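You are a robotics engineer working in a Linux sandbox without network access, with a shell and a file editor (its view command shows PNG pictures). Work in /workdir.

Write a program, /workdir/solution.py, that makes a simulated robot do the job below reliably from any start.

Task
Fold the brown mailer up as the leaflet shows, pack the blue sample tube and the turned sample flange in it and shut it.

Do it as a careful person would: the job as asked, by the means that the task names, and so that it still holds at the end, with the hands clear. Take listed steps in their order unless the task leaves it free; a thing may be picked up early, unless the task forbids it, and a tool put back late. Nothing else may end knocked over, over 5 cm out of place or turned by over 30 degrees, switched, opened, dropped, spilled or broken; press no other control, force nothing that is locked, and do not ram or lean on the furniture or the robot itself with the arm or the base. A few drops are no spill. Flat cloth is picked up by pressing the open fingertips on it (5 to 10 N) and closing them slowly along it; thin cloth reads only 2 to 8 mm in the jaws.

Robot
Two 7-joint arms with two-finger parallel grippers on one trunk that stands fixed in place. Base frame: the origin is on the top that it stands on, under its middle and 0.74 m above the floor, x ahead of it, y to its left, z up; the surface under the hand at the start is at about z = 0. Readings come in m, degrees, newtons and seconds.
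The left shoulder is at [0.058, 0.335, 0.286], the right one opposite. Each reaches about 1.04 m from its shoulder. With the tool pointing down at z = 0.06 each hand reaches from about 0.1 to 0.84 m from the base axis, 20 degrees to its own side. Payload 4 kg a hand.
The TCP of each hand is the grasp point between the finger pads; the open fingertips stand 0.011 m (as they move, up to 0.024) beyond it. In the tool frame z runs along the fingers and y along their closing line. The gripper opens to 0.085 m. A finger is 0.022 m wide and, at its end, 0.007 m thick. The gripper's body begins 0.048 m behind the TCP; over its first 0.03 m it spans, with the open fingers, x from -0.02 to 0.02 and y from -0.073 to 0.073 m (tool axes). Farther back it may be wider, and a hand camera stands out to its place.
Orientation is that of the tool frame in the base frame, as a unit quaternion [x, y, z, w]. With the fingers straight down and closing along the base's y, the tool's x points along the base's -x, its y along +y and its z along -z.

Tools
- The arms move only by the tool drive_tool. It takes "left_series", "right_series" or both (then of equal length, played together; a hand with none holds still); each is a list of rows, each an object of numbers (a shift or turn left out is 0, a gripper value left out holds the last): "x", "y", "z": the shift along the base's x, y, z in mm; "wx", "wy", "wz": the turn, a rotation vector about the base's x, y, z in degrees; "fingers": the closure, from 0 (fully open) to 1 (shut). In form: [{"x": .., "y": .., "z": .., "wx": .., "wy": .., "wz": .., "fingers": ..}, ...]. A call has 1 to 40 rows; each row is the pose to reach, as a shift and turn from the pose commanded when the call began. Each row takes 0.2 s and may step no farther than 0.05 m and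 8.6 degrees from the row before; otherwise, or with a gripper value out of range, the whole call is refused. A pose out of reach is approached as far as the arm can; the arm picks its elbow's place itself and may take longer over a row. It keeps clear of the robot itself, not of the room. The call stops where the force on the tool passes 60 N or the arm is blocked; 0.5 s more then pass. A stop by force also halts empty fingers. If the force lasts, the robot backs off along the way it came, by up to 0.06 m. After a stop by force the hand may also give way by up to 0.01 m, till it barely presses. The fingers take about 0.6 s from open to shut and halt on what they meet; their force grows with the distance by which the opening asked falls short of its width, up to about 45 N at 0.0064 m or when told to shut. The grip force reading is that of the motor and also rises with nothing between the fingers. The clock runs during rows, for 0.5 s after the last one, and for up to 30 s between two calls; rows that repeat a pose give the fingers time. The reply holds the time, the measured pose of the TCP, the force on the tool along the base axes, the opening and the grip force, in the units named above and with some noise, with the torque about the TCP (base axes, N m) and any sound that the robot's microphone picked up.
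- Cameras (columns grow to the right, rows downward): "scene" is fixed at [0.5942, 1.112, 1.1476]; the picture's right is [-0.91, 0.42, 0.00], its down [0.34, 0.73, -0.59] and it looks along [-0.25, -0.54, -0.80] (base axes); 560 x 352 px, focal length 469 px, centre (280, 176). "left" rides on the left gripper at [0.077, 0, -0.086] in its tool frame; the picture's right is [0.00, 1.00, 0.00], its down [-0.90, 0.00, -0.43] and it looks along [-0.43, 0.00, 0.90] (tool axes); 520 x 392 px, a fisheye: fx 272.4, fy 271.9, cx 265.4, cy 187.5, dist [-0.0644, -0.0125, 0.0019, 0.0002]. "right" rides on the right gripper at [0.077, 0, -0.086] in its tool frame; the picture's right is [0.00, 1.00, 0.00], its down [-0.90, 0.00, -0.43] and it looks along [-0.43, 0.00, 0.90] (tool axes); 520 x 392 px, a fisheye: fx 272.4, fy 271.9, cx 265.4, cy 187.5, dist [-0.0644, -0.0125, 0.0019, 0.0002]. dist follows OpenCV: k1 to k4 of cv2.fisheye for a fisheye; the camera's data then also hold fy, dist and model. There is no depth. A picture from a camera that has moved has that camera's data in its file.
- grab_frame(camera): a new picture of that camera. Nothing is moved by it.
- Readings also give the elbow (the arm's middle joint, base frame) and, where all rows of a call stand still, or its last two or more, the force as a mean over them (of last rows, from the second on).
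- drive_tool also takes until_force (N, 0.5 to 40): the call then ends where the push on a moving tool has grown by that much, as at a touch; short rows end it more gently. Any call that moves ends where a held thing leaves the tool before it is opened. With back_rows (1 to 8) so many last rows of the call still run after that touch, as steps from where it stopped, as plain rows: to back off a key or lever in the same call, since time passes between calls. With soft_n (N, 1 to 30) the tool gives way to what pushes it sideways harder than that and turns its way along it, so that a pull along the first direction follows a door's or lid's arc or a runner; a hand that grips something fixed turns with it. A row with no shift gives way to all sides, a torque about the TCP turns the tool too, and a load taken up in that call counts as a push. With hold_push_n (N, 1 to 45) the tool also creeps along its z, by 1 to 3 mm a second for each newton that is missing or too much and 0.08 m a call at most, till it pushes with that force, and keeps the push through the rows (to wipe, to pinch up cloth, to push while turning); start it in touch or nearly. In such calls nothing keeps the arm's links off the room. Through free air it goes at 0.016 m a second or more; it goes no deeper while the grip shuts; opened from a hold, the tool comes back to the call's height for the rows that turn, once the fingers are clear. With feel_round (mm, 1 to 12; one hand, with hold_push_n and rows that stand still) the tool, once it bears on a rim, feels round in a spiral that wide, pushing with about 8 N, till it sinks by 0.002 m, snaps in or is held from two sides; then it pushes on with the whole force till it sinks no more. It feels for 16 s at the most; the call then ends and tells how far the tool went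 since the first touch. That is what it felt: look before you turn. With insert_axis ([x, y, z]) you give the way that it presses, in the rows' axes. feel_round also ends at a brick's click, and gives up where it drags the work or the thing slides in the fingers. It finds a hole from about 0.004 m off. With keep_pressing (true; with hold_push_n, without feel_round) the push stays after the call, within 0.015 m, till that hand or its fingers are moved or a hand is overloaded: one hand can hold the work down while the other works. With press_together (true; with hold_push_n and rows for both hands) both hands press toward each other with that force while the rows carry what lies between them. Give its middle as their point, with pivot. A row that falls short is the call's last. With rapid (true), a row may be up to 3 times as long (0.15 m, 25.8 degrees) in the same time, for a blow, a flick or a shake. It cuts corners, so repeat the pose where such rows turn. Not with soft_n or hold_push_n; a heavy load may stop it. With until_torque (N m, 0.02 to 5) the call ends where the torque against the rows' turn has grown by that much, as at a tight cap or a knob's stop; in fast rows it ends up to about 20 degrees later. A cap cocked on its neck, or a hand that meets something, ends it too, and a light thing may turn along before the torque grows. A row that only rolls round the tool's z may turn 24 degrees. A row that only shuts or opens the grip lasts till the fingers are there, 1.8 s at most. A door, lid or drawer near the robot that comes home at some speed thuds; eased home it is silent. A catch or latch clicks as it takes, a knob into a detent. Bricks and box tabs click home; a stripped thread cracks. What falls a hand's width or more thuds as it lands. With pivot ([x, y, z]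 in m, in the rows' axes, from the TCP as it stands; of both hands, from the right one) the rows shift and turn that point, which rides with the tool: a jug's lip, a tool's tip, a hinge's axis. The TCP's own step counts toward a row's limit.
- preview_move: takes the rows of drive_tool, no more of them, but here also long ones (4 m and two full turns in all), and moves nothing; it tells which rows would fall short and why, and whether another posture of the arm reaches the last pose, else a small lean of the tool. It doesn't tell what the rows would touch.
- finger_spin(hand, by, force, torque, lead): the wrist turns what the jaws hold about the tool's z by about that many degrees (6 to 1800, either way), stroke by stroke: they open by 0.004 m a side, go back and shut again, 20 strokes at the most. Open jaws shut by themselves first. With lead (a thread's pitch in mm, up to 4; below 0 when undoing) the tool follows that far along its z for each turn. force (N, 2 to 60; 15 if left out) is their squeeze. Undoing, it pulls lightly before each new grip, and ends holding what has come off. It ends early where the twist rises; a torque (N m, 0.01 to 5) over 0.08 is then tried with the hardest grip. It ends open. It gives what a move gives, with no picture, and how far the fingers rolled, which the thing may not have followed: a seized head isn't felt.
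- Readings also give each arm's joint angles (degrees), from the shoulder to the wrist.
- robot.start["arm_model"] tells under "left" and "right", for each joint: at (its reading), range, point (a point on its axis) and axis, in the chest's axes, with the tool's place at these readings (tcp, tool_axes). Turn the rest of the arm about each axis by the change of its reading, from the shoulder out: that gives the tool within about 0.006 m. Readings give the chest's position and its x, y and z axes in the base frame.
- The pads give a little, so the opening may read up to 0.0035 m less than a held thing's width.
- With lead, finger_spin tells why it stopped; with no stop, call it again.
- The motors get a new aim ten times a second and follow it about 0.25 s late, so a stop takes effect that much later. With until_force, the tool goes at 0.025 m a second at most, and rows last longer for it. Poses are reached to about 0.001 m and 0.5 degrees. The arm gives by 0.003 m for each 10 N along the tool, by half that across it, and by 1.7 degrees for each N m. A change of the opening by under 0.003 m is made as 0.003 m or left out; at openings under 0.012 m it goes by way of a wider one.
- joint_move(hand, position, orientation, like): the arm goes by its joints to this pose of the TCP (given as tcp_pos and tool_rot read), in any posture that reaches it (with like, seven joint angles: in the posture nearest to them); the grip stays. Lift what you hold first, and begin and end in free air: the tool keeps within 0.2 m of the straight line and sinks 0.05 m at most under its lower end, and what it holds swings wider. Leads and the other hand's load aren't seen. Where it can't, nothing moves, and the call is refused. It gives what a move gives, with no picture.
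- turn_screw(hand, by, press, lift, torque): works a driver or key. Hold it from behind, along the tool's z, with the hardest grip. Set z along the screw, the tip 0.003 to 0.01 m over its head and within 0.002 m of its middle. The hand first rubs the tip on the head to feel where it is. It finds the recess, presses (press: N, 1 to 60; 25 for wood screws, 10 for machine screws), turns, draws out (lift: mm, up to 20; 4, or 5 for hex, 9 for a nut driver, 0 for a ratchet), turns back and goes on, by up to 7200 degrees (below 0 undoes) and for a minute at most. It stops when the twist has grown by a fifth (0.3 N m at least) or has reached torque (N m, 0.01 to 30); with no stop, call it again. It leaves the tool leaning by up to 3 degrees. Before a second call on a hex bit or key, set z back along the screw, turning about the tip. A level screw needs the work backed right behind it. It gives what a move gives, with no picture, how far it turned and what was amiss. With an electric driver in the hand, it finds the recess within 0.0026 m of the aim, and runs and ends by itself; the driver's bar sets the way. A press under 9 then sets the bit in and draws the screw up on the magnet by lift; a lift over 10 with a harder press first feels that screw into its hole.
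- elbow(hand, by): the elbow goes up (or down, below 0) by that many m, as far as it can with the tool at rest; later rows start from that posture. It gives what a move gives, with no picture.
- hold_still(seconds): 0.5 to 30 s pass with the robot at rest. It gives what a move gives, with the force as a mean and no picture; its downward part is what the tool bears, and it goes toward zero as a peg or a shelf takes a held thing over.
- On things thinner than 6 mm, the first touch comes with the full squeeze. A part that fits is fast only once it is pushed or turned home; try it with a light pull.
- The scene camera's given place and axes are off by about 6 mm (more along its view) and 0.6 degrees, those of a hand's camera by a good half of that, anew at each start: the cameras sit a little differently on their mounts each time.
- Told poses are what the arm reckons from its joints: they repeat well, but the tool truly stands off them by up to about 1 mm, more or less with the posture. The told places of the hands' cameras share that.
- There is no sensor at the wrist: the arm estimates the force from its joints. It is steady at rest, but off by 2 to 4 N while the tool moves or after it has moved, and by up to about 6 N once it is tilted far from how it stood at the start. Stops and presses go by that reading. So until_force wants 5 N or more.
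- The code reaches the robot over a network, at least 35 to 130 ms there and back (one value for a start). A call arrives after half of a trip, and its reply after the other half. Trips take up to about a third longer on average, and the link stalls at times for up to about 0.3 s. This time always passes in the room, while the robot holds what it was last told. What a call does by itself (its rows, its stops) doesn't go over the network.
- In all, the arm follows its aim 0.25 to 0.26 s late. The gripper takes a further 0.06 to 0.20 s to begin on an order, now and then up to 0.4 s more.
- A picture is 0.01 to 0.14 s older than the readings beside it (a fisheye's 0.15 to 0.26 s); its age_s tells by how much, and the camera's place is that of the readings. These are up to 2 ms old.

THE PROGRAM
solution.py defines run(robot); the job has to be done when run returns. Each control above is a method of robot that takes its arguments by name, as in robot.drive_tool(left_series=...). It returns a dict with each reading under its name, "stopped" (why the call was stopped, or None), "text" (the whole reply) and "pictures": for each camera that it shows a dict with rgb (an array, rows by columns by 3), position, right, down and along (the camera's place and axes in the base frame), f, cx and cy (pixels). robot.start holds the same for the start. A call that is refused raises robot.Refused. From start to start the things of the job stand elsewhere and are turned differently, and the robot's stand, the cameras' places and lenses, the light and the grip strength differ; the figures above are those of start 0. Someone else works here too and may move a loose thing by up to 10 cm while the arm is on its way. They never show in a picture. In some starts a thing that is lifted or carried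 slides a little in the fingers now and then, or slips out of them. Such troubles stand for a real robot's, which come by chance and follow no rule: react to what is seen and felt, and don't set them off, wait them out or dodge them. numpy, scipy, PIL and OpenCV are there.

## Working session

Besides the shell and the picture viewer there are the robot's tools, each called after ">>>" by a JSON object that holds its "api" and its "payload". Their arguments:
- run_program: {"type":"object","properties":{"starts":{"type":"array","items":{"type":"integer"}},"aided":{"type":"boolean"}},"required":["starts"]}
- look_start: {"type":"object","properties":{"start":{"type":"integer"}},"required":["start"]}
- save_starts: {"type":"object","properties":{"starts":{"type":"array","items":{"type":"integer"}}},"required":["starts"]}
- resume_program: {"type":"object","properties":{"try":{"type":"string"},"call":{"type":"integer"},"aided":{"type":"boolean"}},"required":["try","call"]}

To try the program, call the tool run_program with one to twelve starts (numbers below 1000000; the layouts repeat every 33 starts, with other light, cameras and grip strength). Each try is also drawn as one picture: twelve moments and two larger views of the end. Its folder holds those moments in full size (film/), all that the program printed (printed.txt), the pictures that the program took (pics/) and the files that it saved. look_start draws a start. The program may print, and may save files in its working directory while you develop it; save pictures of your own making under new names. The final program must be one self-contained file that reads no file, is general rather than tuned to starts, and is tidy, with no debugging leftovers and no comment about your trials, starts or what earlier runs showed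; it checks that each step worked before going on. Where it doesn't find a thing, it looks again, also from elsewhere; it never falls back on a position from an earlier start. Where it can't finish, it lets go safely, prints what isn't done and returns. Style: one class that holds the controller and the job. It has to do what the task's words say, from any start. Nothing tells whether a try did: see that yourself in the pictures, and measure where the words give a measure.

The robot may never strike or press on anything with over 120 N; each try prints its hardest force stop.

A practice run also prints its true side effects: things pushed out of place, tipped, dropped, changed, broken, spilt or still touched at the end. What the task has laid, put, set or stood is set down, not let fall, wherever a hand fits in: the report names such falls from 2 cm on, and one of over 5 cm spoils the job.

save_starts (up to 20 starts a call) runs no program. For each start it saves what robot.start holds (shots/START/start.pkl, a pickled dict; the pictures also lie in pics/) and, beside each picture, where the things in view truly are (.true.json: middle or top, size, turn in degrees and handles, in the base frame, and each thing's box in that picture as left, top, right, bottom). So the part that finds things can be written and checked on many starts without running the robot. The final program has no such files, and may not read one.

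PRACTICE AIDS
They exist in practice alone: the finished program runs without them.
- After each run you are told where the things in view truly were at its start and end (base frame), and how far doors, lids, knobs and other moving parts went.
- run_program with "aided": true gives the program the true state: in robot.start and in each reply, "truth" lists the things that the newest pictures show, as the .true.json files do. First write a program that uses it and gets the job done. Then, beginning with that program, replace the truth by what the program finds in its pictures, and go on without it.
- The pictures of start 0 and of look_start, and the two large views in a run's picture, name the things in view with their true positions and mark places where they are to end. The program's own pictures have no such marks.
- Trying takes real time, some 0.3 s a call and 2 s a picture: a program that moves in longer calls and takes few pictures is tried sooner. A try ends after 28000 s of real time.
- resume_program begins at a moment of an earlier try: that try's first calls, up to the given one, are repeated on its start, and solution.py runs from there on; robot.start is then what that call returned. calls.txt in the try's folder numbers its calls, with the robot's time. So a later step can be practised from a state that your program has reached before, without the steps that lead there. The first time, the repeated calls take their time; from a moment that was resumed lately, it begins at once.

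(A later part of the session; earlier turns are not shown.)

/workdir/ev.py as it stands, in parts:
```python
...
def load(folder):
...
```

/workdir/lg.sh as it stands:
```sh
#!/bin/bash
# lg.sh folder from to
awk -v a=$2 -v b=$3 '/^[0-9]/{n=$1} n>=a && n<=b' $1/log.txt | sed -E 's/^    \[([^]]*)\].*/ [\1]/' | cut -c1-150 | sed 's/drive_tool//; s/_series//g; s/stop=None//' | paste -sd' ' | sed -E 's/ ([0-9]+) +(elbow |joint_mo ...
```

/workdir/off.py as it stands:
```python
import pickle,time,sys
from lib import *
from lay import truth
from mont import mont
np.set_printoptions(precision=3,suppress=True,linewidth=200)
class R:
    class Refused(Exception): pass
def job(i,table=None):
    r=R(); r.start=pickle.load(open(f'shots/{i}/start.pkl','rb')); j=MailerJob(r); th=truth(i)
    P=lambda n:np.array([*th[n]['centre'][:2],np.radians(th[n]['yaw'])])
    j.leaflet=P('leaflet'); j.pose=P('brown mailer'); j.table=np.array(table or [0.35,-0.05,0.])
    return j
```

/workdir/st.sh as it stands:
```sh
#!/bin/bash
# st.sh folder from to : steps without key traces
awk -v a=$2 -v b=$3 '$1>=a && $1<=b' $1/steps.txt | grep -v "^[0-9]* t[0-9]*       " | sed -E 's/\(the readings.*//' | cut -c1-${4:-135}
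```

```bash
cd /workdir; cat src/g_see.py src/h_find.py; bash lg.sh runs/075_start118 449 475 200
```

```text
    # ---- Pictures

    def robot_balls(self, hands=HANDS):
        """Spheres that cover arms, their load, their columns and the mast."""
        posts = [(x, y, z, 0.058) for x, y, top in self.shoulder.values() for z in np.linspace(0.03, top + 0.03, 9)]
        posts += [(-0.015, 0, z, 0.035) for z in np.arange(0.1, 0.4, 0.03)] + [(0.005, 0, z, 0.06) for z in (0.03, 0.08)]
        arms = [self.present_balls(hand) for hand in hands]
        if self.load is not None:
            position, rot = self.measured(self.load[0])
            arms.append((position + self.load[1] @ rot.T, self.load[2]))
        return (np.vstack([centres for centres, _ in arms] + [np.array(posts)[:, :3]]),
                np.concatenate([radii + 0.006 for _, radii in arms] + [np.array(posts)[:, 3]]))

    def view(self, camera, picture):
        """A picture with maps of what its pixels look like: 1 for yes, -1 for no, 0 where the robot is in the way.

        Colours count relative to the table's dark mat, which takes out the camera's cast and gain.
        Beyond the mat, the brown of the card says little, since the floor may have it too.
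        """
        view = self.remounted({**picture, "camera": camera, "told": told_place(picture)}, self.mounts)
        directions = rays(view, 4)
        sights = directions @ view["axes"].T
        seen = ~hidden(view["position"], sights, *self.robot_balls()) & (directions[..., 2] > 0.5)
        behind = view["position"] + sights * view["position"][2] / np.maximum(-sights[..., 2:], 1e-3)
        over_mat = seen if self.table is None else self.table_margin(behind) > 0.02
        seen, over_mat = (cv2.resize(part.astype(np.float32), view["rgb"].shape[1::-1]) > 0.9 for part in (seen, over_mat))
        colour = cv2.GaussianBlur(view["rgb"].astype(np.float32), (0, 0), 0.7) + 2
        warmth, light = np.log(colour[..., 0] / colour[..., 2]), np.log(colour.mean(-1))
        ahead = np.zeros_like(seen)
        pixels = project(view, lattice((0.3, 0.5, 0), (0.004, 0.004, 1)) + [0.3, 0.1, 0])
        ahead[tuple(np.clip(pixels[:, ::-1], 0, np.array(seen.shape) - 1).astype(int).T)] = True
        ahead &= seen
        if camera not in self.casts:
            grey = ahead & (np.abs(warmth) < 0.3)
            self.casts[camera] = np.median(warmth[grey & (light < np.percentile(light[grey], 25) + 0.3)])
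        warmth -= self.casts[camera]
        neutral = seen & (np.abs(warmth) < 0.15)
        light -= np.percentile(light[next(part for part in (neutral & ahead, neutral, np.ones_like(seen))
                                          if part.sum() > 300)], 35)
        mat = np.minimum((0.2 - np.abs(warmth)) / 0.06, (0.55 - np.abs(light + 0.1)) / 0.12)
        relief = cv2.morphologyEx(cv2.GaussianBlur(light, (0, 0), 0.9), cv2.MORPH_GRADIENT, np.ones((5, 5)))
        card = np.minimum((warmth - 0.34) / 0.08, (light + 0.9) / 0.2)
        maps = {"mat": mat, "plain": np.minimum(mat, (0.2 - relief) / 0.05), "card": card,
                "mailer": np.where(over_mat, card, np.minimum(card, 0.2)),
                "ground": np.maximum(mat, card), "blue": (-0.35 - warmth) / 0.15,
                "pale": np.minimum((light - 0.4) / 0.15, (0.3 - np.abs(warmth)) / 0.08)}
        return {**view, "seen": seen.astype(np.float32), "colour": np.moveaxis(colour, -1, 0),
                **{kind: np.clip(maps[kind], -1, 1) * seen for kind in maps}}

    @staticmethod
    def remounted(view, mounts):
        """The view with its camera shifted and turned in its own axes from where it is told to be."""
        (position, axes), mount = view["told"], mounts[view["camera"]]
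        return {**view, "position": position + axes @ mount[:3] / 1000, "axes": axes @ turn(mount[3:6], 1)}

    def grab(self, camera):
        return self.view(camera, self.robot.grab_frame(camera=camera)["pictures"][camera])

    def look(self, points, earlier=(), hands=HANDS):
        """A view from where a hand's camera shows some points best, and not as earlier views did.

        It comes in a list, which is empty if no camera can show them.
        """
        points = points[np.linspace(0, len(points) - 1, min(len(points), 70)).astype(int)]
        targets = [points.mean(0)] + list(points[self.random.choice(len(points), 5 * (np.ptp(points[:, :2], axis=0).max() > 0.7))])
        rots = np.array([attitude(heading(roll), lean * heading(side)) for roll in range(0, 360, 30)
                         for lean in (0, 20, 35) for side in range(0, 360, 45 if lean else 360)])
        options = {}
        for hand in hands:
            offset, axes = self.eye[hand]
            gaze = rots @ axes @ GAZE
            places = np.vstack([target - distance * gaze for target in targets for distance in (0.24, 0.32, 0.42, 0.52)])
            turned = np.resize(rots, (len(places), 3, 3))
            costs = self.travel_costs(hand, places - turned @ offset, turned)
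            places, turned, costs = (part[np.isfinite(costs)] for part in (places, turned, costs))
            sight = points - places[:, None]
            x, y, z = np.moveaxis(sight @ turned @ axes, -1, 0)
            shown = (np.abs(x) < z) & (y > -0.65 * z) & (y < 0.07 * z)
            for part in np.array_split(np.arange(len(places)), 1 + len(places) // 500):
                shown[part] &= ~hidden(places[part], unit(sight[part]), *self.robot_balls([OTHER[hand]]))
            gain = (shown / (0.3 + np.linalg.norm(sight, axis=-1))).mean(-1)
            for view in earlier:
                alike = np.einsum("nij,ij->n", turned @ axes, view["axes"]) / 3
                gain *= (1 - 0.6 * np.exp(8 * (turned @ axes @ GAZE @ (view["axes"] @ GAZE) - 1))) * (
                    1 - 0.3 * np.maximum(alike, 0) * (view["camera"] == hand))
            costs[gain < 0.02] = np.inf
            options[hand] = (places - turned @ offset, turned, 0.05 * costs - np.log(gain + 1e-3))
        for hand in sorted(options, key=lambda hand: options[hand][2].min(initial=np.inf)):
            try:
                if self.travel_to_best(hand, *options[hand], OPEN):
                    return [self.grab(hand)]
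            except Failed:
                self.back_off()
        return []

    # ---- Finding things

    @staticmethod
    def evidence(views, kind, points):
        """How much points look like a kind of surface in the views that show them, from -1 to 1."""
        total = count = 0.0
        for view in views:
            pixels = project(view, points)
            total, count = total + sampled(view[kind], pixels), count + sampled(view["seen"], pixels)
        return total / np.maximum(count, 1)

    def search(self, views, template, middle, spans, step, rounds=3):
        """The pose near a middle at which a template of (kind, points, weight) fits best, and its score."""
        size = max(np.linalg.norm(points[:, :2], axis=1).max() for _, points, _ in template)
        spans = np.array(spans, float)
        for _ in range(rounds):
            steps = np.array([step, step, step / size])
            poses = composed(np.array(middle, float), lattice(spans, steps))
            low, high = poses[:, :2].min(0) - size - step, poses[:, :2].max(0) + size + step
            scores = np.zeros(len(poses))
            for kind, points, weight in template:
                if len(poses) < 1000:
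                    scores += weight * self.evidence(views, kind, placed(poses, points)).mean(-1)
                    continue
                levels, layer = np.unique(np.round(points[:, 2] / step), return_inverse=True)
                x, y, z = np.meshgrid(*map(np.arange, low, high, (step / 2, step / 2)), levels * step, indexing="ij")
                field = self.evidence(views, kind, np.stack([x, y, z], axis=-1))
                for part in np.array_split(np.arange(len(poses)), 1 + len(poses) // 4000):
                    cells = ((placed(poses[part], points)[..., :2] - low) / (step / 2) + 0.5).astype(int)
                    scores[part] += weight * field[cells[..., 0], cells[..., 1], layer].mean(-1)
            middle, spans, step = poses[scores.argmax()], np.minimum(spans, 1.3 * steps), step / 2.5
        return middle, scores.max() / sum(abs(weight) for _, _, weight in template)

    def find_table(self, views):
        """The table's dark top stands out from the floor along its near edge and at its ends."""
        def edge(outset):
            points = box_rim(0.4 + outset, 0.7 + outset, 0, 0.04)
            return points[points[:, 0] < 0.1]
        template = [("mat", np.vstack([edge(-0.01), edge(-0.04)]), 1), ("mat", np.vstack([edge(0.01), edge(0.04)]), -1),
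                    ("mat", lattice((0.3, 0.6, 0), (0.1, 0.1, 1)), 0.3)]
        return self.search(views, template, (0.35, 0.05, 0), (0.3, 0.5, np.radians(70)), 0.03, 4)

    def find_leaflet(self, views):
        """The leaflet leans on a stand on the far half of the table and has a pale margin."""
        def on_sheet(grow):
            along, up, _ = box_rim(0.21 + grow, 0.1485 + grow, 0, 0.025).T
            return np.column_stack([along, 0.453 * (up + 0.1485) - 0.0965, np.maximum(0.891 * (up + 0.1485), 0)])
        beside = on_sheet(0.014)
        template = [("pale", on_sheet(-0.007), 1), ("pale", beside[beside[:, 2] < 0.12], -0.7)]
        return self.search(views, template, composed(self.table, np.array([0.2, 0, -np.pi / 2])),
                           (0.45, 0.16, np.radians(30)), 0.014)

    def find_mailer(self, views, near=None):
        """Search all the table for the flat blank, or the mailer in its present shape round a pose."""
        points = card_points(self.shape, 24)
        template = [("card", points, 1)]
        if near is not None:
            return self.search(views, template, near, (0.13, 0.13, np.radians(45)), 0.014)
        rim = card_points({}, 15, filled=False) * [1.1, 1.1, 1] - [0, 0.008, 0]
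        rim = rim[cKDTree(card_points({}, 6)).query(rim)[0] > 0.01]
        return self.search(views, template + [("card", rim, -0.5)], self.table, (0.4, 0.66, np.pi), 0.025, 4)

    def find_item(self, views, name, near=None, span=0.13):
        """Search for the tube, blue with a white label, or the shiny flange with its dark bore."""
        if name == "tube":
            ends = lattice((0.003, 0.006, 0), (0.003, 0.003, 1)) + [0.05, 0, 0.018]
            template = [("blue", np.vstack([ends, ends * [-1, 1, 1]]), 1),
                        ("pale", lattice((0.03, 0.003, 0), (0.005, 0.003, 1)) + 0.019 * UP, 0.7),
                        ("ground", box_rim(0.054, 0.008, 0.017, 0.005), -0.7), ("ground", box_rim(0.062, 0.018, 0.01, 0.008), 0.7)]
        else:
            template = [("pale", np.vstack([circle(0.0235, 0.012), circle(0.019, 0.012), circle(0.011, 0.018)]), 1),
                        ("pale", circle(0.006, 0.018), -0.3), ("pale", circle(0.028, 0.012), -0.5),
                        ("ground", circle(0.024, 0.012), -0.5), ("ground", np.vstack([circle(0.03, 0.012), circle(0.036, 0.012)]), 0.7)]
        turns = np.pi / 2 * (name == "tube")
        if near is None:
            return self.search(views, template, self.table, (0.39, 0.69, turns), 0.008)
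        return self.search(views, template, near, (span, span, turns), 0.005)
    def survey(self):
        """Look at all of the table, calibrate the cameras on the blank and find everything."""
        views = [self.view(camera, picture) for camera, picture in self.robot.start["pictures"].items()]
        self.table = self.find_table(views)[0]
        self.leaflet = self.find_leaflet(views)[0]
        for hand in HANDS:
            self.move(hand, np.maximum(self.aim[hand][0], [-9, -9, 0.33]))
            self.straighten(hand)
        cells = placed(self.table, lattice((0.3, 0.66, 0), (0.03, 0.03, 1)))
        cells = cells[(self.room_distance(cells) > 0.02) & (self.trunk_distance(cells) > 0.03)]
        for _ in range(5):
            unseen = cells[~self.shown(views, cells, 0.003)]
            if len(unseen) > 0.03 * len(cells):
                views += self.look(unseen)
        views.append(self.grab("scene"))
        self.table = self.find_table(views)[0]
        self.leaflet = self.find_leaflet(views)[0]
        self.pose, score = self.find_mailer(views)
        if score < 0.4:
            raise Failed("the mailer is not to be found")
        close = []
        for hand in HANDS * 3:
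            close += self.look(placed(self.pose, card_points({}, 20, filled=False)), close, [hand])
        close.append(self.grab("scene"))
        self.pose = self.fit(close, self.find_mailer(close, self.pose)[0], self.shape, {}).pose
        views = [self.remounted(view, self.mounts) for view in views + close]
        self.leaflet = self.find_leaflet(views)[0]
        for name in ITEM_SIZES:
            self.refind(name, self.find_item(views, name)[0])
        self.map_clutter(views)

    @staticmethod
    def shown(views, points, grain):
        """Which points some view shows with pixels no coarser than a length."""
        return np.any([(sampled(view["seen"], project(view, points)) > 0.9)
                       & (np.linalg.norm(points - view["position"], axis=-1) < grain * view["f"]) for view in views], axis=0)

    def map_clutter(self, views):
        """Keep away from wherever no view shows the bare mat, unless it is something known that is there."""
        points = placed(self.table, TABLE_CELLS)
        bare = np.max([sampled(view["plain"], project(view, points)) * self.shown([view], points, 0.0035)
                       for view in views], axis=0) > 0.2
        known = np.minimum.reduce([
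            cKDTree(placed(self.pose, card_points({}, 8))).query(points)[0], self.item_distance(points),
            self.room_distance(points), self.trunk_distance(points) - 0.04, self.table_margin(points) - 0.01]) < 0.03
        blobs, _ = ndimage.label(ndimage.binary_closing(~bare & ~known))
        taken = (blobs > 0) & (np.bincount(blobs.ravel())[blobs] > 3)
        if taken.any():
            self.clutter = ndimage.distance_transform_edt(~taken) / 100

    def refind(self, name, near, views=()):
        """Measure a thing that should be near a pose from close by; look further and further till it is found.

        One that has been laid into the mailer and shows nowhere else is hidden in there.
        """
        views, laid = list(views), near
        for span in (0.03, 0.03, 0.13, 0.13, None, None, None, None):
            if views:
                pose, score = self.find_item(views, name, near if span else None, span)
                near = pose if score > 0.4 else near
                if score > 0.5 and self.shown(views, pose[None] * [1, 1, 0], 0.0017)[0]:
                    self.items[name] = pose
                    return
            around = placed(near, lattice((span or 0.3, span or 0.3, 0), [(span or 0.3) / 4] * 3))
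            views += self.look(around[self.table_margin(around) > -0.03], views)
        if name not in self.items or not self.in_mailer(laid):
            raise Failed(f"the {name} is not to be found")
        self.items[name] = laid

    def has_moved(self, name, pose, view):
        """Whether a view fails to show a thing to pack where it is thought to be."""
        found, score = self.find_item([view], name, pose, 0.03)
        error = found - pose
        error[2] = wrap(2 * error[2]) / 2 * (name == "tube")
        return score < 0.3 or np.linalg.norm(error * [1, 1, 0.05]) > 0.011

    def glance(self, hand):
        """Make sure, with a hand's camera, that the mailer has not been moved. A doubt that a closer look
        has cleared is not raised again."""
        views = [self.grab(hand)]
        pose, _, score = self.align(views, self.pose, self.shape)
        if (apart(pose, self.pose) > 0.012 and score - self.likeness(views, self.pose, self.shape) > 2000
                and (self.alarm is None or apart(self.alarm, self.pose) > 0.008)):
            self.alarm = self.pose
            raise Failed("the mailer is not where it was")

    def measure(self, views, pose, shapes):
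        """Fit the mailer near a pose to some views. It may have any of some shapes, most likely the first."""
        angles = {name: [shape[name] for shape in shapes] for name in FOLDED}
        worked = [name for name in FOLDED if np.ptp(angles[name]) > 8]
        pose, shape, _ = max((self.align(views, pose, shape) for shape in shapes),
                             key=lambda found: found[2] + 150 * (found[1] == shapes[0]))
        pose, shape, _ = self.align(views, pose, shape, worked)
        for name in worked:
            shape = self.scan(views, pose, shape, name, np.arange(min(angles[name]), max(angles[name]), 12))
        pose, shape, _ = self.align(views, pose, shape, worked)
        return self.fit(views, pose, shape, {name: 15 if name in worked else 3 for name in FOLDED
                                             if name in worked or shape[name]})

    def locate(self, creases=()):
        """Measure the mailer's pose and shape, with a close look at some creases. Where the model does not
        fit the views, search round about and look again."""
        shapes, views, self.other_shapes = [self.shape, *self.other_shapes], [], []
        for least in (0.8, 0.75, 0.65, 0.5):
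            for _ in range(1 if views else 2):
                views += self.look(placed(self.pose, card_points(shapes[0], 20, filled=False)), views)
            if creases:
                frames = panel_frames(shapes[0])
                views += self.look(placed(self.pose, np.vstack([
                    panel_points(name, 15, False) @ frames[name][0].T + frames[name][1] for name in creases]) / 1000), views)
            views.append(self.grab("scene"))
            found = self.measure(views, self.pose, shapes)
            if found.share < least:
                other = self.measure(views, self.find_mailer(views, self.pose)[0], shapes)
                found = max(found, other, key=lambda fit: fit.share)
            if found.share > 0.5:
                self.pose, self.shape = found.pose, found.shape
                if found.share >= least and found.doubt < 3:
                    return
        raise Failed("the mailer cannot be made out")
449 t838.4 [right, 1] r tip 62,130,242 z-28,-50,-82 F1,-1,-1 op85.3 ff0 q44,20,0,104,-42,37,-70 [0.338 0.281 0.002 -151.0 t0]
451 t842.4 [left, 16] l tip -106,8,353 z32,9,-94 F0,-1,-2 op85.3 ff0 q-9,20,0,75,-12,101,-112 [0.338 0.281 0.002 -151.0 t0]
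453 t847.9 [right, 23] r tip -9,183,131 z-51,18,-84 F-3,1,3 op85.3 ff0 q64,41,-2,90,34,22,2 [0.229 0.330 0.015 -115.0 t13]
454 t848.7 [right, 1] r tip -8,185,128 z-52,19,-84 F-2,1,1 op85.3 ff0 q65,41,-1,90,34,20,0 [0.224 0.328 0.016 -114.0 t14]
457 t855.8 [right, 20] r tip 12,276,246 z-9,-53,-84 F0,-1,-1 op85.3 ff0 q36,47,-5,53,-29,84,-62 [0.207 0.337 0.002 -125.0 t0]
459 t859.9 [left, 16] l tip -172,238,158 z33,-47,-82 F-2,2,0 op85.3 ff0 q-12,56,-26,59,16,104,-11 [0.207 0.337 0.002 -125.0 t0]
462 t867.5 [left, 18] l tip 88,151,247 z-54,9,-84 F-3,1,-1 op85.3 ff0 q15,15,-66,120,40,80,19 [0.207 0.337 0.002 -125.0 t0]
464 t872.6 [left, 21] l tip 77,119,158 z38,1,-92 F0,0,0 op85.3 ff0 q-31,15,-34,128,-18,48,-25 [0.219 0.339 0.002 -111.0 t0]
465 t875.4 [left, 11] l tip -67,169,158 z30,46,-84 F1,1,0 op85.3 ff0 q-53,16,-19,132,-50,37,-41 [0.227 0.340 0.002 -102.0 t0]
468 t883.4 [right, 19] r tip 118,221,251 z-19,-28,-94 F-1,0,-1 op85.3 ff0 q34,48,-29,49,2,83,65 [0.227 0.340 0.002 -102.0 t0]
469 t884.2 [right, 1] r tip 117,221,254 z-19,-28,-94 F-1,0,-2 op85.3 ff0 q34,48,-29,49,2,83,65 [0.227 0.340 0.002 -102.0 t0]
471 t888.3 [left, 16] l tip -110,204,136 z38,39,-84 F2,0,0 op85.3 ff0 q-40,22,4,128,-54,44,-149 [0.206 0.318 0.002 -91.0 t0]
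474 t893.7 [left, 4] l tip -132,180,188 z38,39,-84 F1,1,-1 op85.3 ff0 q-42,15,9,124,-45,55,-156 [0.206 0.318 0.002 -91.0 t0]
```

```bash
cd /workdir; ls runs/075_start118 | head -30; ls runs/075_start118/film; cat dev.py; cat xw.py; cat xr.py
```

```text
calls.txt
film
film.png
log.txt
pics
printed.txt
solution.py
steps.txt
view001.pkl
view002.pkl
view003.pkl
view004.pkl
view005.pkl
view006.pkl
view007.pkl
view008.pkl
view009.pkl
view010.pkl
view011.pkl
view012.pkl
view013.pkl
view014.pkl
view015.pkl
view016.pkl
view017.pkl
view018.pkl
view019.pkl
view020.pkl
view021.pkl
view022.pkl
00_0s.png
01_49s.png
02_112s.png
03_163s.png
04_245s.png
05_312s.png
06_457s.png
07_555s.png
08_670s.png
09_771s.png
10_849s.png
11_894s.png
import pickle, time
np.set_printoptions(precision=3,suppress=True,linewidth=200)
SHORT={'front wall':'front','back wall':'back','lid':'lid','tuck flap':'tuck','left front ear':'front ear-','right front ear':'front ear+','left back ear':'back ear-','right back ear':'back ear+','left outer wall':'outer-','left wall top':'top-','left inner wall':'inner-','right outer wall':'outer+','right wall top':'top+','right inner wall':'inner+','left lid wing':'wing-','right lid wing':'wing+'}
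ABBR=lambda k:''.join(w[0] for w in k.rstrip('+-').split())+(k[-1] if k[-1] in '+-' else '') if k not in('tuck','lid') else k
L=lambda v:','.join(str(int(x)) for x in np.round(v))
class Dev(MailerJob):
    def __init__(s,robot,table=(0.35,-0.05,0.)):
        if 'arm_model' not in robot.start:
            robot.start['arm_model']=ARM_MODEL
        if 'pictures' not in robot.start or not all(h in robot.start['pictures'] for h in HANDS):
            robot.start['pictures']={h:robot.grab_frame(camera=h)['pictures'][h] for h in HANDS}
        super().__init__(robot); s.th={}; s.note(robot.start); s.table=np.array(table); s.ncall=0; s.trace=False; s.said=[]
        for h in HANDS: s.gap[h]=min(OPEN,max(0,s.opening(h)))
    def note(s,rep):
        for t in rep.get('truth') or []: s.th[t['name']]=t
    def call(s,control,**kw):
        r=super().call(control,**kw); s.note(r); s.ncall+=1
        with open('log.txt','a') as f:
            f.write(f"{s.ncall} {control} t{r['clock']} {[ (k,len(v)) for k,v in kw.items() if k.endswith('series')]} stop={r['stopped']}\n")
            for h in HANDS:
                if (h+'_series' in kw or h==s.holder) and 'brown mailer' in s.th:
                    P=s.tpose('brown mailer'); p,R=s.measured(h); B=spin(P[2])
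                    f.write(f"    {h[0]} tip {L(local(P,p+R[:,2]*tip_reach(max(0,s.opening(h)))/1000)*1000)} z{L(R[:,2]@B*100)} F{L(s.force(h)@B)} op{s.opening(h):.1f} ff{r[h+'_finger_force']:.0f} q{L(r[h+'_joint angles'])}\n")
            if 'brown mailer' in s.th: f.write('    '+s.state()+'\n')
        extra=[l for l in r['text'].splitlines() if any(w in l.lower() for w in('click','thud','sound','crack','stopped')) and 'stops so far' not in l and 'held thing left' not in l]
        if extra: s.log('   !!',' | '.join(extra)[:160])
        return r
    def tpose(s,n): t=s.th[n]; return np.array([*t['centre'][:2],np.radians(t['yaw'])])
    def angles(s): return {v:s.th['brown mailer '+k]['now'] for k,v in SHORT.items() if 'brown mailer '+k in s.th}
    def sync(s):
        s.pose=s.tpose('brown mailer')
        if 'leaflet' in s.th: s.leaflet=s.tpose('leaflet')
    def state(s):
        m=s.th['brown mailer']
        return f"[{m['centre'][0]:.3f} {m['centre'][1]:.3f} {m['centre'][2]:.3f} {m['yaw']} t{m.get('tilt')}] "+' '.join(f"{ABBR(k)}={v:.0f}" for k,v in s.angles().items() if abs(v)>=2 or k[:3] in('out','top','inn') and s.trace)
    def tip(s,h):
        p,R=s.measured(h); return local(s.tpose('brown mailer'),p+R[:,2]*tip_reach(max(0,s.opening(h)))/1000)*1000
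    def say(s,h,txt=''):
        now=s.state().split(); new=[w for w in now if w not in s.said]; s.said=now
        s.log('     ',txt,L(s.tip(h)),'op%.0f/%.0f'%(s.opening(h),s.reading[h+'_finger_force']),'F',L(s.force(h)@spin(s.pose[2])),'H%.0f'%s.force(OTHER[h])[2],' '.join(new))
    def snap(s,cam='scene'):
        r=s.robot.grab_frame(camera=cam); s.note(r); s.ncall+=1; return r['pictures'][cam]
ARM_MODEL={'left': {'at': [7.13, 23.69, -30.42, 92.24, 12.74, 67.53, 139.65], 'range': [[-175.0, 175.0], [-126.0, 126.0], [-175.0, 175.0], [2.0, 145.0], [-175.0, 175.0], [-117.0, 117.0], [-175.0, 175.0]], 'point': [[0.06, 0.33, -0.1283], [0.0607, 0.3353, 0.0], [0.1453, 0.3312, 0.1927], [0.2256, 0.3156, 0.3866], [0.3688, 0.1859, 0.3083], [0.4434, 0.1224, 0.2678], [0.4433, 0.1223, 0.1004]], 'axis': [[0.0, 0.0, -1.0], [0.1241, 0.9923, 0.0], [0.3987, -0.0499, 0.9157], [0.5671, 0.7981, -0.2034], [0.7046, -0.598, -0.382], [0.6472, 0.7623, 0.0003], [0.0004, 0.0001, -1.0]], 'slides': [False, False, False, False, False, False, False], 'tcp': [0.4434, 0.1223, -0.0417], 'tool_axes': [[-1.0, -0.0004, -0.0004], [-0.0004, 1.0, 0.0001], [0.0004, 0.0001, -1.0]]}, 'right': {'at': [121.11, -31.62, 74.22, 100.91, 30.32, 88.72, 129.78], 'range': [[-175.0, 175.0], [-126.0, 126.0], [-175.0, 175.0], [2.0, 145.0], [-175.0, 175.0], [-117.0, 117.0], [-175.0, 175.0]], 'point': [[0.06, -0.33, -0.1283], [0.0646, -0.3272, 0.0], [0.1271, -0.4184, 0.1792], [0.1799, -0.5092, 0.3616], [0.3091, -0.3456, 0.3604], [0.3768, -0.2641, 0.3581], [0.3768, -0.2639, 0.1907]], 'axis': [[0.0, 0.0, 1.0], [-0.8561, -0.5167, 0.0], [-0.2709, 0.4488, -0.8516], [-0.6563, 0.5611, 0.5045], [-0.6402, -0.7679, 0.0212], [-0.7681, 0.6403, -0.0003], [-0.001, -0.0007, 1.0]], 'slides': [False, False, False, False, False, False, False], 'tcp':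 [0.377, -0.2638, 0.0486], 'tool_axes': [[-1.0, 0.0006, -0.001], [0.0006, 1.0, 0.0007], [0.001, 0.0007, -1.0]]}}
def _setup(s,i,holding=None):
    s.table=np.array(TABLES[i%33]); s.clutter=np.maximum(np.linalg.norm(TABLE_CELLS-[0.19,0.56,0],axis=-1)-0.04,0)
    s.leaflet=np.array(LEAFLETS[i%33]); s.snap('scene'); s.items={k:s.tpose(n) for k,n in NAMES.items() if n in s.th}
    s.sync(); s.shape.update(s.angles())
Dev.setup=_setup
TABLES=[[0.384, 0.224, -0.775], [0.347, -0.153, 0.003], [0.355, 0.032, -0.012], [0.343, -0.255, 0.017], [0.338, 0.147, -0.014], [0.377, 0.157, -0.768], [0.432, 0.217, -0.79], [0.352, 0.185, -0.024], [0.443, 0.211, -0.775], [0.428, 0.195, -0.785], [0.427, 0.218, -0.773], [0.305, 0.095, 0.017], [0.411, 0.207, -0.797], [0.29, 0.185, 0.0], [0.372, 0.174, -0.789], [0.352, -0.155, 0.002], [0.348, -0.056, -0.002], [0.361, 0.05, 0.0], [0.342, 0.145, -0.799], [0.365, 0.131, -0.778], [0.357, -0.06, -0.002], [0.354, 0.238, -0.001], [0.347, 0.203, -0.795], [0.305, 0.288, -0.003], [0.349, 0.159, -0.008], [0.369, 0.257, -0.856], [0.35, 0.045, -0.001], [0.43, 0.207, -0.774], [0.351, 0.141, -0.779], [0.338, 0.17, 0.0], [0.37, 0.219, -0.792], [0.355, 0.2, -0.78], [0.425, 0.201, -0.785]]
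LEAFLETS=[[0.466, 0.038, -2.478], [0.565, -0.238, -1.71], [0.585, 0.046, -1.571], [0.544, -0.367, -1.553], [0.519, 0.226, -1.414], [0.455, 0.012, -2.513], [0.573, 0.048, -2.478], [0.557, 0.105, -1.745], [0.522, 0.038, -2.548], [0.474, 0.02, -2.601], [0.638, 0.164, -2.094], [0.481, 0.181, -1.466], [0.603, 0.093, -2.269], [0.528, 0.255, -1.588], [0.554, 0.056, -2.531], [0.544, -0.269, -1.658], [0.524, -0.037, -1.518], [0.554, -0.062, -1.763], [0.531, 0.041, -2.391], [0.42, -0.088, -2.321], [0.579, -0.062, -1.518], [0.569, 0.25, -1.571], [0.471, 0.03, -2.234], [0.485, 0.178, -1.484], [0.569, 0.15, -1.571], [0.52, 0.047, -2.356], [0.581, 0.068, -1.553], [0.593, 0.103, -2.234], [0.585, 0.055, -2.391], [0.583, 0.262, -1.518], [0.634, 0.189, -2.409], [0.495, 0.041, -2.304], [0.595, 0.081, -2.217]]
def _locate(s,creases=()):
    s.tag='locate %d '%s.ncall+','.join(creases); old=s.pose.copy(); n0=s.nview
    try: MailerJob.locate(s,creases)
    finally:
        s.tag=None; F=s.fitted
        if 'brown mailer' in s.th:
            P=s.tpose('brown mailer'); T=s.angles(); D=lambda d:L(np.r_[d[:2]@spin(old[2])[:2,:2]*1000,np.degrees(wrap(d[2]))])
            bad=' '.join(f"{ABBR(k)}={s.shape[k]:.0f}/{T[k]:.0f}" for k in T if abs(s.shape[k]-T[k])>(4 if k in('front','back','lid') else 12))
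            s.log('  at',D(P-old),s.changes(),'| err',D(s.pose-P),bad,f"sh{F.share:.2f} v{n0+1}-{s.nview}")
        else: s.log('  at',s.pose,' '.join(f"{ABBR(k)}={v:.0f}" for k,v in s.shape.items() if v),f"sh{F.share:.2f} v{n0+1}-{s.nview}")
Dev.locate=_locate
def _fit(s,*a): s.fitted=MailerJob.fit(s,*a); return s.fitted
Dev.fit=_fit; Dev.nview=0
def _log(s,*a):
    with open('steps.txt','a') as f: print(s.ncall,f"t{s.reading['clock']:.0f}",*a,file=f)
Dev.log=_log
def _changes(s):
    a=s.angles(); old=s.__dict__.setdefault('told',{}); new={k:v for k,v in a.items() if abs(v-old.get(k,0))>=4}; old.update(new)
    return ' '.join(f"{ABBR(k)}={v:.0f}" for k,v in new.items())
Dev.changes=_changes
def _glance(s,hand):
    s.tag='glance'
    try: MailerJob.glance(s,hand)
    finally: s.tag=None
Dev.glance=_glance
def _stroke(s,hand,keys):
    if not s.trace or len(keys)<3 or 'brown mailer' not in s.th: return MailerJob.stroke(s,hand,keys)
    n=[0]
    def one(h,position=None,rot=None,gap=None,*a,**o):
        ok=MailerJob.move(s,h,position,rot,gap,*a,**o)
        if rot is not None:
            n[0]+=1; s.say(h,f"k{n[0]}{np.round(local(s.pose,position+rot[:,2]*tip_reach(gap)/1000)*1000).astype(int).tolist()}".replace(' ',''))
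        return ok
    s.move=one
    try: MailerJob.stroke(s,hand,keys)
    finally: del s.move
Dev.stroke=_stroke
NAMES={'tube':'blue sample tube','flange':'turned sample flange'}
def _refind(s,name,near,views=()):
    s.tag='refind '+name
    try: MailerJob.refind(s,name,near,views)
    finally: s.tag=None
    if NAMES[name] in s.th:
        d=s.items[name]-s.tpose(NAMES[name]); s.log('  refind',name,s.items[name],'err',L(np.r_[d[:2]*1000,np.degrees(wrap(2*d[2]))/2*(name=='tube')]))
    else: s.log('  refind',name,s.items[name])
Dev.refind=_refind
def _push(s,h,k,i,w,t): s.log('push' if i is not None else 'rub',h,L(k.tip),len(w),w[-1]); return MailerJob.push(s,h,k,i,w,t)
def _lead(s,w): s.log('lead',w[-1]); return MailerJob.lead(s,w)
def _transfer(s,n,h,k,a,t): s.log('transfer',n,h,L(k.rot[:,2]*100),a,t); return MailerJob.transfer(s,n,h,k,a,t)
def _perform(s,f,w,k,h):
    s.log(f.name.upper(),w,s.pose,'slack %.3f'%s.fold_slack(f,s.pose[None])[0][0],'k',L(k[0].tip),'hold',L(h.tip),L(h.rot[:,0]*100),L(h.rot[:,2]*100)); return MailerJob.perform(s,f,w,k,h)
Dev.push,Dev.lead,Dev.transfer,Dev.perform=_push,_lead,_transfer,_perform
def _attempt(s,action,*a):
    try: action(*a); return True
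    except Failed as e:
        s.log('TROUBLE',e,s.reading['stopped']); s.back_off(); return False
Dev.attempt=_attempt
def _view(s,camera,picture):
    n=s.__dict__['nview']=s.__dict__.get('nview',0)+1
    rec={'camera':camera,'picture':{**picture,'rgb':cv2.imencode('.png',picture['rgb'])[1]},'reading':{k:v for k,v in s.reading.items() if k not in('pictures','truth','text','arm_model')},'gap':dict(s.gap),'truth':dict(s.th),'tag':s.__dict__.get('tag'),'pose':s.pose,'shape':dict(s.shape),'call':s.ncall,'items':dict(s.items)}
    pickle.dump(rec,open(f'view{n:03d}.pkl','wb'))
    return MailerJob.view(s,camera,picture)
Dev.view=_view
def _grab(s,camera): return s.view(camera,s.snap(camera))
Dev.grab=_grab
def run(robot):
    j=Dev(robot); j.tag='survey'; j.trace=True; st=lambda:j.state() if 'brown mailer' in j.th else ''
    try: j.work(); j.log('DONE',st())
    except Failed as e: j.log('FAILED',e,st()); j.back_off()
    except Exception: j.log('CRASH',traceback.format_exc())
import os,resource,traceback
def resume(robot,i,trace=True):
    j=Dev(robot); j.setup(i); j.trace=trace; return j
def one(j,fold):
    (slack,),(choice,)=j.fold_slack(fold,j.pose[None]); print(fold.name,'slack %.3f'%slack)
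    j.attempt(j.perform,fold,*choice); j.snap(); j.sync(); j.shape.update(j.angles()); print(j.state())
def go(robot,i,first,last,trace=True):
    j=resume(robot,i,trace); makers=j.fold_makers(); folds=[]; flat=dict.fromkeys(FOLDED,0.)
    for m in makers: folds.append(m(folds[-1].shapes[-1] if folds else flat))
    j.chart(folds)
    try:
        for n in range(first,min(last,14)): j.make_fold(n,makers[n])
        if last>14:
            j.bring(14,j.lid_fold(j.shape))
            for name in ITEM_SIZES: j.pack(name)
            j.items={}; j.make_fold(14,j.lid_fold)
    except Failed as e: j.log('GAVE UP',e)
    j.snap(); j.log('END',j.state())
```

```bash
cd /workdir; cat rec.py; cat > t50.py <<'E'
import pickle,numpy as np
for k in (90,91,92,93,94):
    r=pickle.load(open(f'runs/075_start118/view{k:03d}.pkl','rb'))
    print(k,r['camera'],r['tag'],r['call'],np.round(r['pose'],3),{a:round(b) for a,b in r['shape'].items() if abs(b)>1})
    print('   ',{n[13:]:t['now'] for n,t in r['truth'].items() if 'now' in t and n[13:] in('lid','tuck flap','back wall')}, r['reading']['right_tcp_pos'], r['reading']['right_elbow'],r['reading']['left_tcp_pos'])
E
python t50.py; grep -n "^45[1-4] " runs/075_start118/calls.txt | cut -c1-300
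```

```text
from off import *
import glob,json
TAB=json.load(open('tables.json'))
class Rec:
    def __init__(s,folder):
        s.folder=folder; s.i=int(folder.split('start')[1].strip('/'))%33
        r=R(); r.start=pickle.load(open(f'shots/{s.i}/start.pkl','rb')); s.j=MailerJob(r)
        s.recs=[pickle.load(open(f,'rb')) for f in sorted(glob.glob(folder+'/view*.pkl'))]
        s.j.table=np.array(TAB[str(s.i)])
    def view(s,k):
        r=s.recs[k]; j=s.j; j.reading=r['reading']; j.gap=r['gap']
        v=j.view(r['camera'],{**r['picture'],'rgb':cv2.imdecode(r['picture']['rgb'],1)}); v['rec']=r; return v
    def views(s,tag=None): return [s.view(k) for k,r in enumerate(s.recs) if tag is None or r['tag']==tag]
def tpose(th,n): t=th[n]; return np.array([*t['centre'][:2],np.radians(t['yaw'])])
SHORT={'front wall':'front','back wall':'back','lid':'lid','tuck flap':'tuck','left front ear':'front ear-','right front ear':'front ear+','left back ear':'back ear-','right back ear':'back ear+','left outer wall':'outer-','left wall top':'top-','left inner wall':'inner-','right outer wall':'outer+','right wall top':'top+','right inner wall':'inner+','left lid wing':'wing-','right lid wing':'wing+'}
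def tshape(th): return {v:th['brown mailer '+k]['now'] for k,v in SHORT.items() if 'brown mailer '+k in th}
def bgr(v): return np.ascontiguousarray(v['rgb'][...,::-1])
90 scene locate 423 outer- 430 [ 0.334  0.284 -2.621] {'front': 88, 'back': 72, 'lid': -25, 'front ear+': 84, 'front ear-': 88, 'back ear+': 83, 'back ear-': 85, 'outer-': 45, 'top-': 12, 'inner-': 14}
    {'tuck flap': 0.7, 'lid': -24.5, 'back wall': 71.7} [0.3421, 0.1354, 0.2543] [0.156, -0.2269, 0.682] [0.4024, 0.4324, 0.1466]
91 right glance 434 [ 0.337  0.284 -2.628] {'front': 87, 'back': 72, 'lid': -25, 'front ear+': 84, 'front ear-': 89, 'back ear+': 83, 'back ear-': 84, 'outer-': 45, 'top-': 3, 'inner-': 19}
    {'tuck flap': 0.7, 'lid': -24.5, 'back wall': 71.7} [0.2693, 0.1954, 0.1156] [0.1711, -0.051, 0.581] [0.4021, 0.4322, 0.1464]
92 right locate 442 outer- 450 [ 0.337  0.284 -2.628] {'front': 87, 'back': 72, 'lid': -25, 'front ear+': 84, 'front ear-': 89, 'back ear+': 83, 'back ear-': 84, 'outer-': 45, 'top-': 3, 'inner-': 19}
    {'tuck flap': 0.7, 'lid': -24.5, 'back wall': 82.1} [0.3471, 0.1314, 0.2507] [0.166, -0.2329, 0.6809] [0.3794, 0.4556, 0.1964]
93 left locate 442 outer- 452 [ 0.337  0.284 -2.628] {'front': 87, 'back': 72, 'lid': -25, 'front ear+': 84, 'front ear-': 89, 'back ear+': 83, 'back ear-': 84, 'outer-': 45, 'top-': 3, 'inner-': 19}
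    {'tuck flap': 0.7, 'lid': -24.5, 'back wall': 82.1} [0.3471, 0.1314, 0.2507] [0.166, -0.2329, 0.6809] [0.4377, 0.3279, 0.3636]
94 right locate 442 outer- 455 [ 0.337  0.284 -2.628] {'front': 87, 'back': 72, 'lid': -25, 'front ear+': 84, 'front ear-': 89, 'back ear+': 83, 'back ear-': 84, 'outer-': 45, 'top-': 3, 'inner-': 19}
    {'tuck flap': 22.9, 'lid': -21.1, 'back wall': 72.5} [0.3923, 0.2556, 0.1369] [0.182, -0.0831, 0.6042] [0.4376, 0.3281, 0.3635]
451:451 842.4 s drive_tool
452:452 842.5 s grab_frame
453:453 847.9 s drive_tool
454:454 848.7 s drive_tool
```

View /workdir/runs/075_start118/film/10_849s.png

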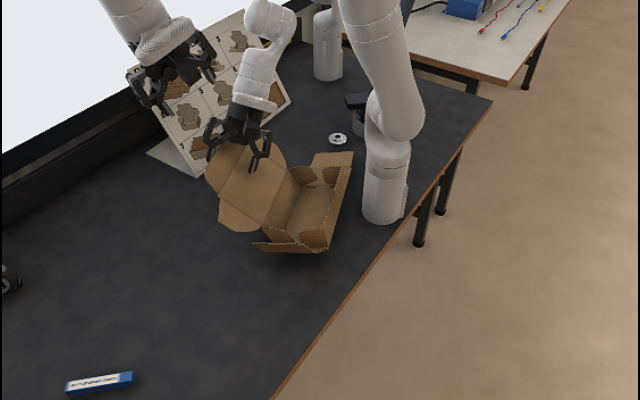

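```bash
cd /workdir; bash st.sh runs/075_start113 780 900 150; bash lg.sh runs/075_start113 820 858 170
```

```text
780 t1404   at 0,1,0  | err 0,-1,0  sh0.97 v141-143
780 t1404 transfer flange left -14,0,-99 [ 0.169  0.067 -0.626] [  0.369   0.36  -13.267]
799 t1433   refind flange [  0.369   0.359 -13.267] err 0,-2,0
804 t1439   at 0,1,0  | err -1,-1,0  sh0.98 v147-149
804 t1439 LID left [  0.402   0.362 -11.694] slack 0.021 k 0,124,207 hold -103,-8,62 -94,0,-34 34,0,-94
827 t1469 TROUBLE the left arm met something stopped (left hand): the held thing left the tool; the commanded pose is now the measured one
837 t1484   at 11,19,8 lid=25 tuck=69 | err -1,0,0  sh0.98 v152-155
837 t1484 lead [  0.424   0.342 -11.694]
839 t1491 TROUBLE no free way for the left hand None
845 t1500   at 1,0,0  | err -1,-1,0 f=94/89 sh0.94 v156-158
845 t1500 lead [  0.424   0.342 -11.694]
849 t1508 TROUBLE the mailer is not where it was None
855 t1518   at 1,19,3  | err 0,1,0  sh0.98 v160-162
855 t1518 lead [  0.424   0.342 -11.694]
857 t1524 TROUBLE no free way for the left hand None
864 t1534   at 0,-1,0  | err 0,0,-1  sh0.97 v163-165
864 t1534 lead [  0.424   0.342 -11.694]
866 t1540 TROUBLE no free way for the left hand None
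872 t1548   at 0,0,1  | err 1,1,0  sh0.97 v166-168
872 t1548 lead [  0.424   0.342 -11.694]
874 t1555 TROUBLE no free way for the left hand None
880 t1562   at -1,-1,0  | err 0,1,0  sh0.96 v169-171
880 t1562 lead [  0.424   0.342 -11.694]
881 t1568 TROUBLE no free way for the left hand None
887 t1576   at 0,-1,0  | err 2,1,0  sh0.96 v172-174
887 t1576 lead [  0.424   0.342 -11.694]
889 t1582 TROUBLE no free way for the left hand None
895 t1591   at -2,-1,0  | err 1,1,-1  sh0.98 v175-177
895 t1591 lead [  0.424   0.342 -11.694]
897 t1598 TROUBLE no free way for the left hand None
820 t1461.2 [left, 4] l tip -1,-12,163 z0,-47,-88 F-1,1,-1 op82.3 ff1 q-19,10,10,133,-50,37,20 r tip -103,-9,65 z36,1,-93 F-3,0,20 op50.7 ff4 q69,48,2,81,10,32,155 [0.402
821 t1462.7 [left, 4] l tip -2,-35,143 z0,-30,-95 F-1,2,0 op82.3 ff1 q-4,14,12,127,-33,33,-8 r tip -104,-8,65 z36,1,-93 F-3,0,20 op50.7 ff4 q69,48,2,81,10,32,155 [0.403 0
822 t1463.9 [left, 3] l tip -2,-48,124 z0,-10,-99 F0,3,2 op82.9 ff2 q10,21,18,119,-17,39,-30 r tip -104,-8,64 z36,1,-93 F-3,0,20 op50.7 ff4 q69,48,2,81,10,32,155 [0.403 0
823 t1465.1 [left, 3] l tip -2,-36,120 z0,-7,-100 F1,-1,0 op59.6 ff0 q11,20,20,119,-15,40,-32 r tip -104,-8,64 z36,1,-93 F-3,0,20 op50.7 ff4 q69,48,2,81,10,32,155 [0.403 
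824 t1466.1 [left, 2] l tip -2,-30,113 z0,15,-99 F-1,-3,2 op50.7 ff2 q19,27,23,110,-6,51,-44 r tip -104,-8,64 z36,1,-93 F-2,0,20 op50.7 ff4 q69,48,2,81,10,32,155 [0.403 0
825 t1467.1 [left, 2] l tip -1,-23,109 z0,27,-96 F0,-4,3 op41.7 ff2 q22,31,25,106,-3,58,-48 r tip -104,-8,64 z36,1,-93 F-3,0,20 op50.7 ff4 q69,48,2,81,10,32,155 [0.403 0.
826 t1467.9 [left, 1] l tip -2,-22,107 z0,38,-93 F1,-2,5 op33.9 ff3 q25,35,26,102,-1,64,-51 r tip -104,-8,64 z36,1,-93 F-3,0,20 op50.7 ff4 q69,48,2,81,10,32,155 [0.403 0.
827 joint_move t1469.4 [] stop=stopped left hand: the held thing left the tool; the commanded pose is now the measured one r tip -103,-8,65 z36,0,-93 F-2,0,3 op49.3 ff0 q
828 t1470.9 [left, 4] l tip -4,-34,160 z-1,38,-92 F-1,0,0 op32.8 ff0 q19,32,15,94,5,75,-57 [0.410 0.360 0.002 49.0 t0]
829 t1472.8 [right, 6] r tip -136,-3,143 z36,1,-93 F-1,1,2 op49.3 ff0 q69,38,0,83,11,39,154 [0.410 0.360 0.002 49.0 t0]
830 t1476.3 [left, 11] l tip 48,27,201 z-49,-30,-82 F-2,0,0 op85.1 ff0 q-22,30,27,100,-35,85,-62 [0.395 0.383 0.002 58.0 t0]
831 t1477.2 [left, 1] l tip 50,26,204 z-48,-31,-82 F-1,0,-1 op85.1 ff0 q-22,29,27,100,-35,84,-62 [0.395 0.383 0.002 58.0 t0]
833 t1478.7 [right, 4] r tip -113,31,264 z53,-12,-84 F1,0,2 op85.1 ff0 q84,33,14,77,12,42,126 [0.395 0.383 0.002 58.0 t0]
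835 t1483.8 [left, 21] l tip 48,110,284 z-33,8,-94 F-1,-1,1 op85.1 ff0 q-33,16,1,93,-4,90,66 [0.395 0.383 0.002 58.0 t0]
838 t1487.6 [right, 8] r tip -383,-98,258 z0,0,-100 F0,2,2 op85.1 ff0 q71,15,18,97,-5,69,120 [0.395 0.383 0.002 58.0 t0]
839 t1491.0 [right, 8] r tip -590,-297,318 z0,0,-100 F-1,1,2 op85.1 ff0 q47,-5,32,107,3,78,111 [0.395 0.383 0.002 58.0 t0]
840 t1493.6 [left, 3] l tip -2,39,190 z0,0,-100 F0,-1,1 op85.1 ff0 q-18,9,-5,119,1,53,42 [0.395 0.383 0.002 58.0 t0]
842 t1498.9 [left, 22] l tip 6,47,187 z-17,-46,-87 F-2,-1,0 op85.1 ff0 q-31,11,18,128,-40,56,-51 [0.395 0.383 0.002 58.0 t0]
843 t1500.3 [left, 4] l tip 21,51,185 z-12,-53,-84 F-1,0,-1 op85.1 ff0 q-33,12,22,130,-47,56,-66 [0.395 0.383 0.002 58.0 t0]
846 t1503.0 [right, 1] r tip -590,-297,319 z0,0,-100 F-1,0,1 op85.1 ff0 q47,-6,32,107,3,78,111 [0.395 0.383 0.002 58.0 t0]
847 t1507.6 [left, 16] l tip 35,-83,99 z0,3,-100 F1,-2,1 op44.5 ff0 q-6,29,1,107,1,46,-52 [0.380 0.392 0.002 61.0 t0]
848 t1508.4 [left, 1] l tip 35,-82,99 z0,4,-100 F1,-2,0 op44.5 ff0 q-6,29,1,107,1,46,-52 [0.380 0.392 0.002 61.0 t0]
850 t1510.1 [left, 4] l tip 36,-85,159 z0,3,-100 F0,1,-1 op44.5 ff0 q-6,23,1,102,1,56,-52 [0.380 0.392 0.002 61.0 t0]
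851 t1514.1 [left, 13] l tip 32,-112,160 z-27,50,-82 F0,0,0 op85.1 ff0 q6,52,22,62,-10,102,-131 [0.380 0.392 0.002 61.0 t0]
853 t1517.9 [right, 15] r tip -109,-90,236 z50,28,-82 F-1,0,2 op85.1 ff0 q58,35,16,80,-46,47,134 [0.380 0.392 0.002 61.0 t0]
856 t1521.9 [right, 13] r tip -472,-317,259 z0,0,-100 F0,2,2 op85.1 ff0 q50,16,36,97,-10,70,126 [0.380 0.392 0.002 61.0 t0]
857 t1524.4 [right, 4] r tip -605,-283,320 z1,0,-100 F0,1,2 op85.1 ff0 q51,-6,36,107,4,78,110 [0.380 0.392 0.002 61.0 t0]
858 joint_move t1527.2 [] [0.380 0.392 0.002 61.0 t0]
```

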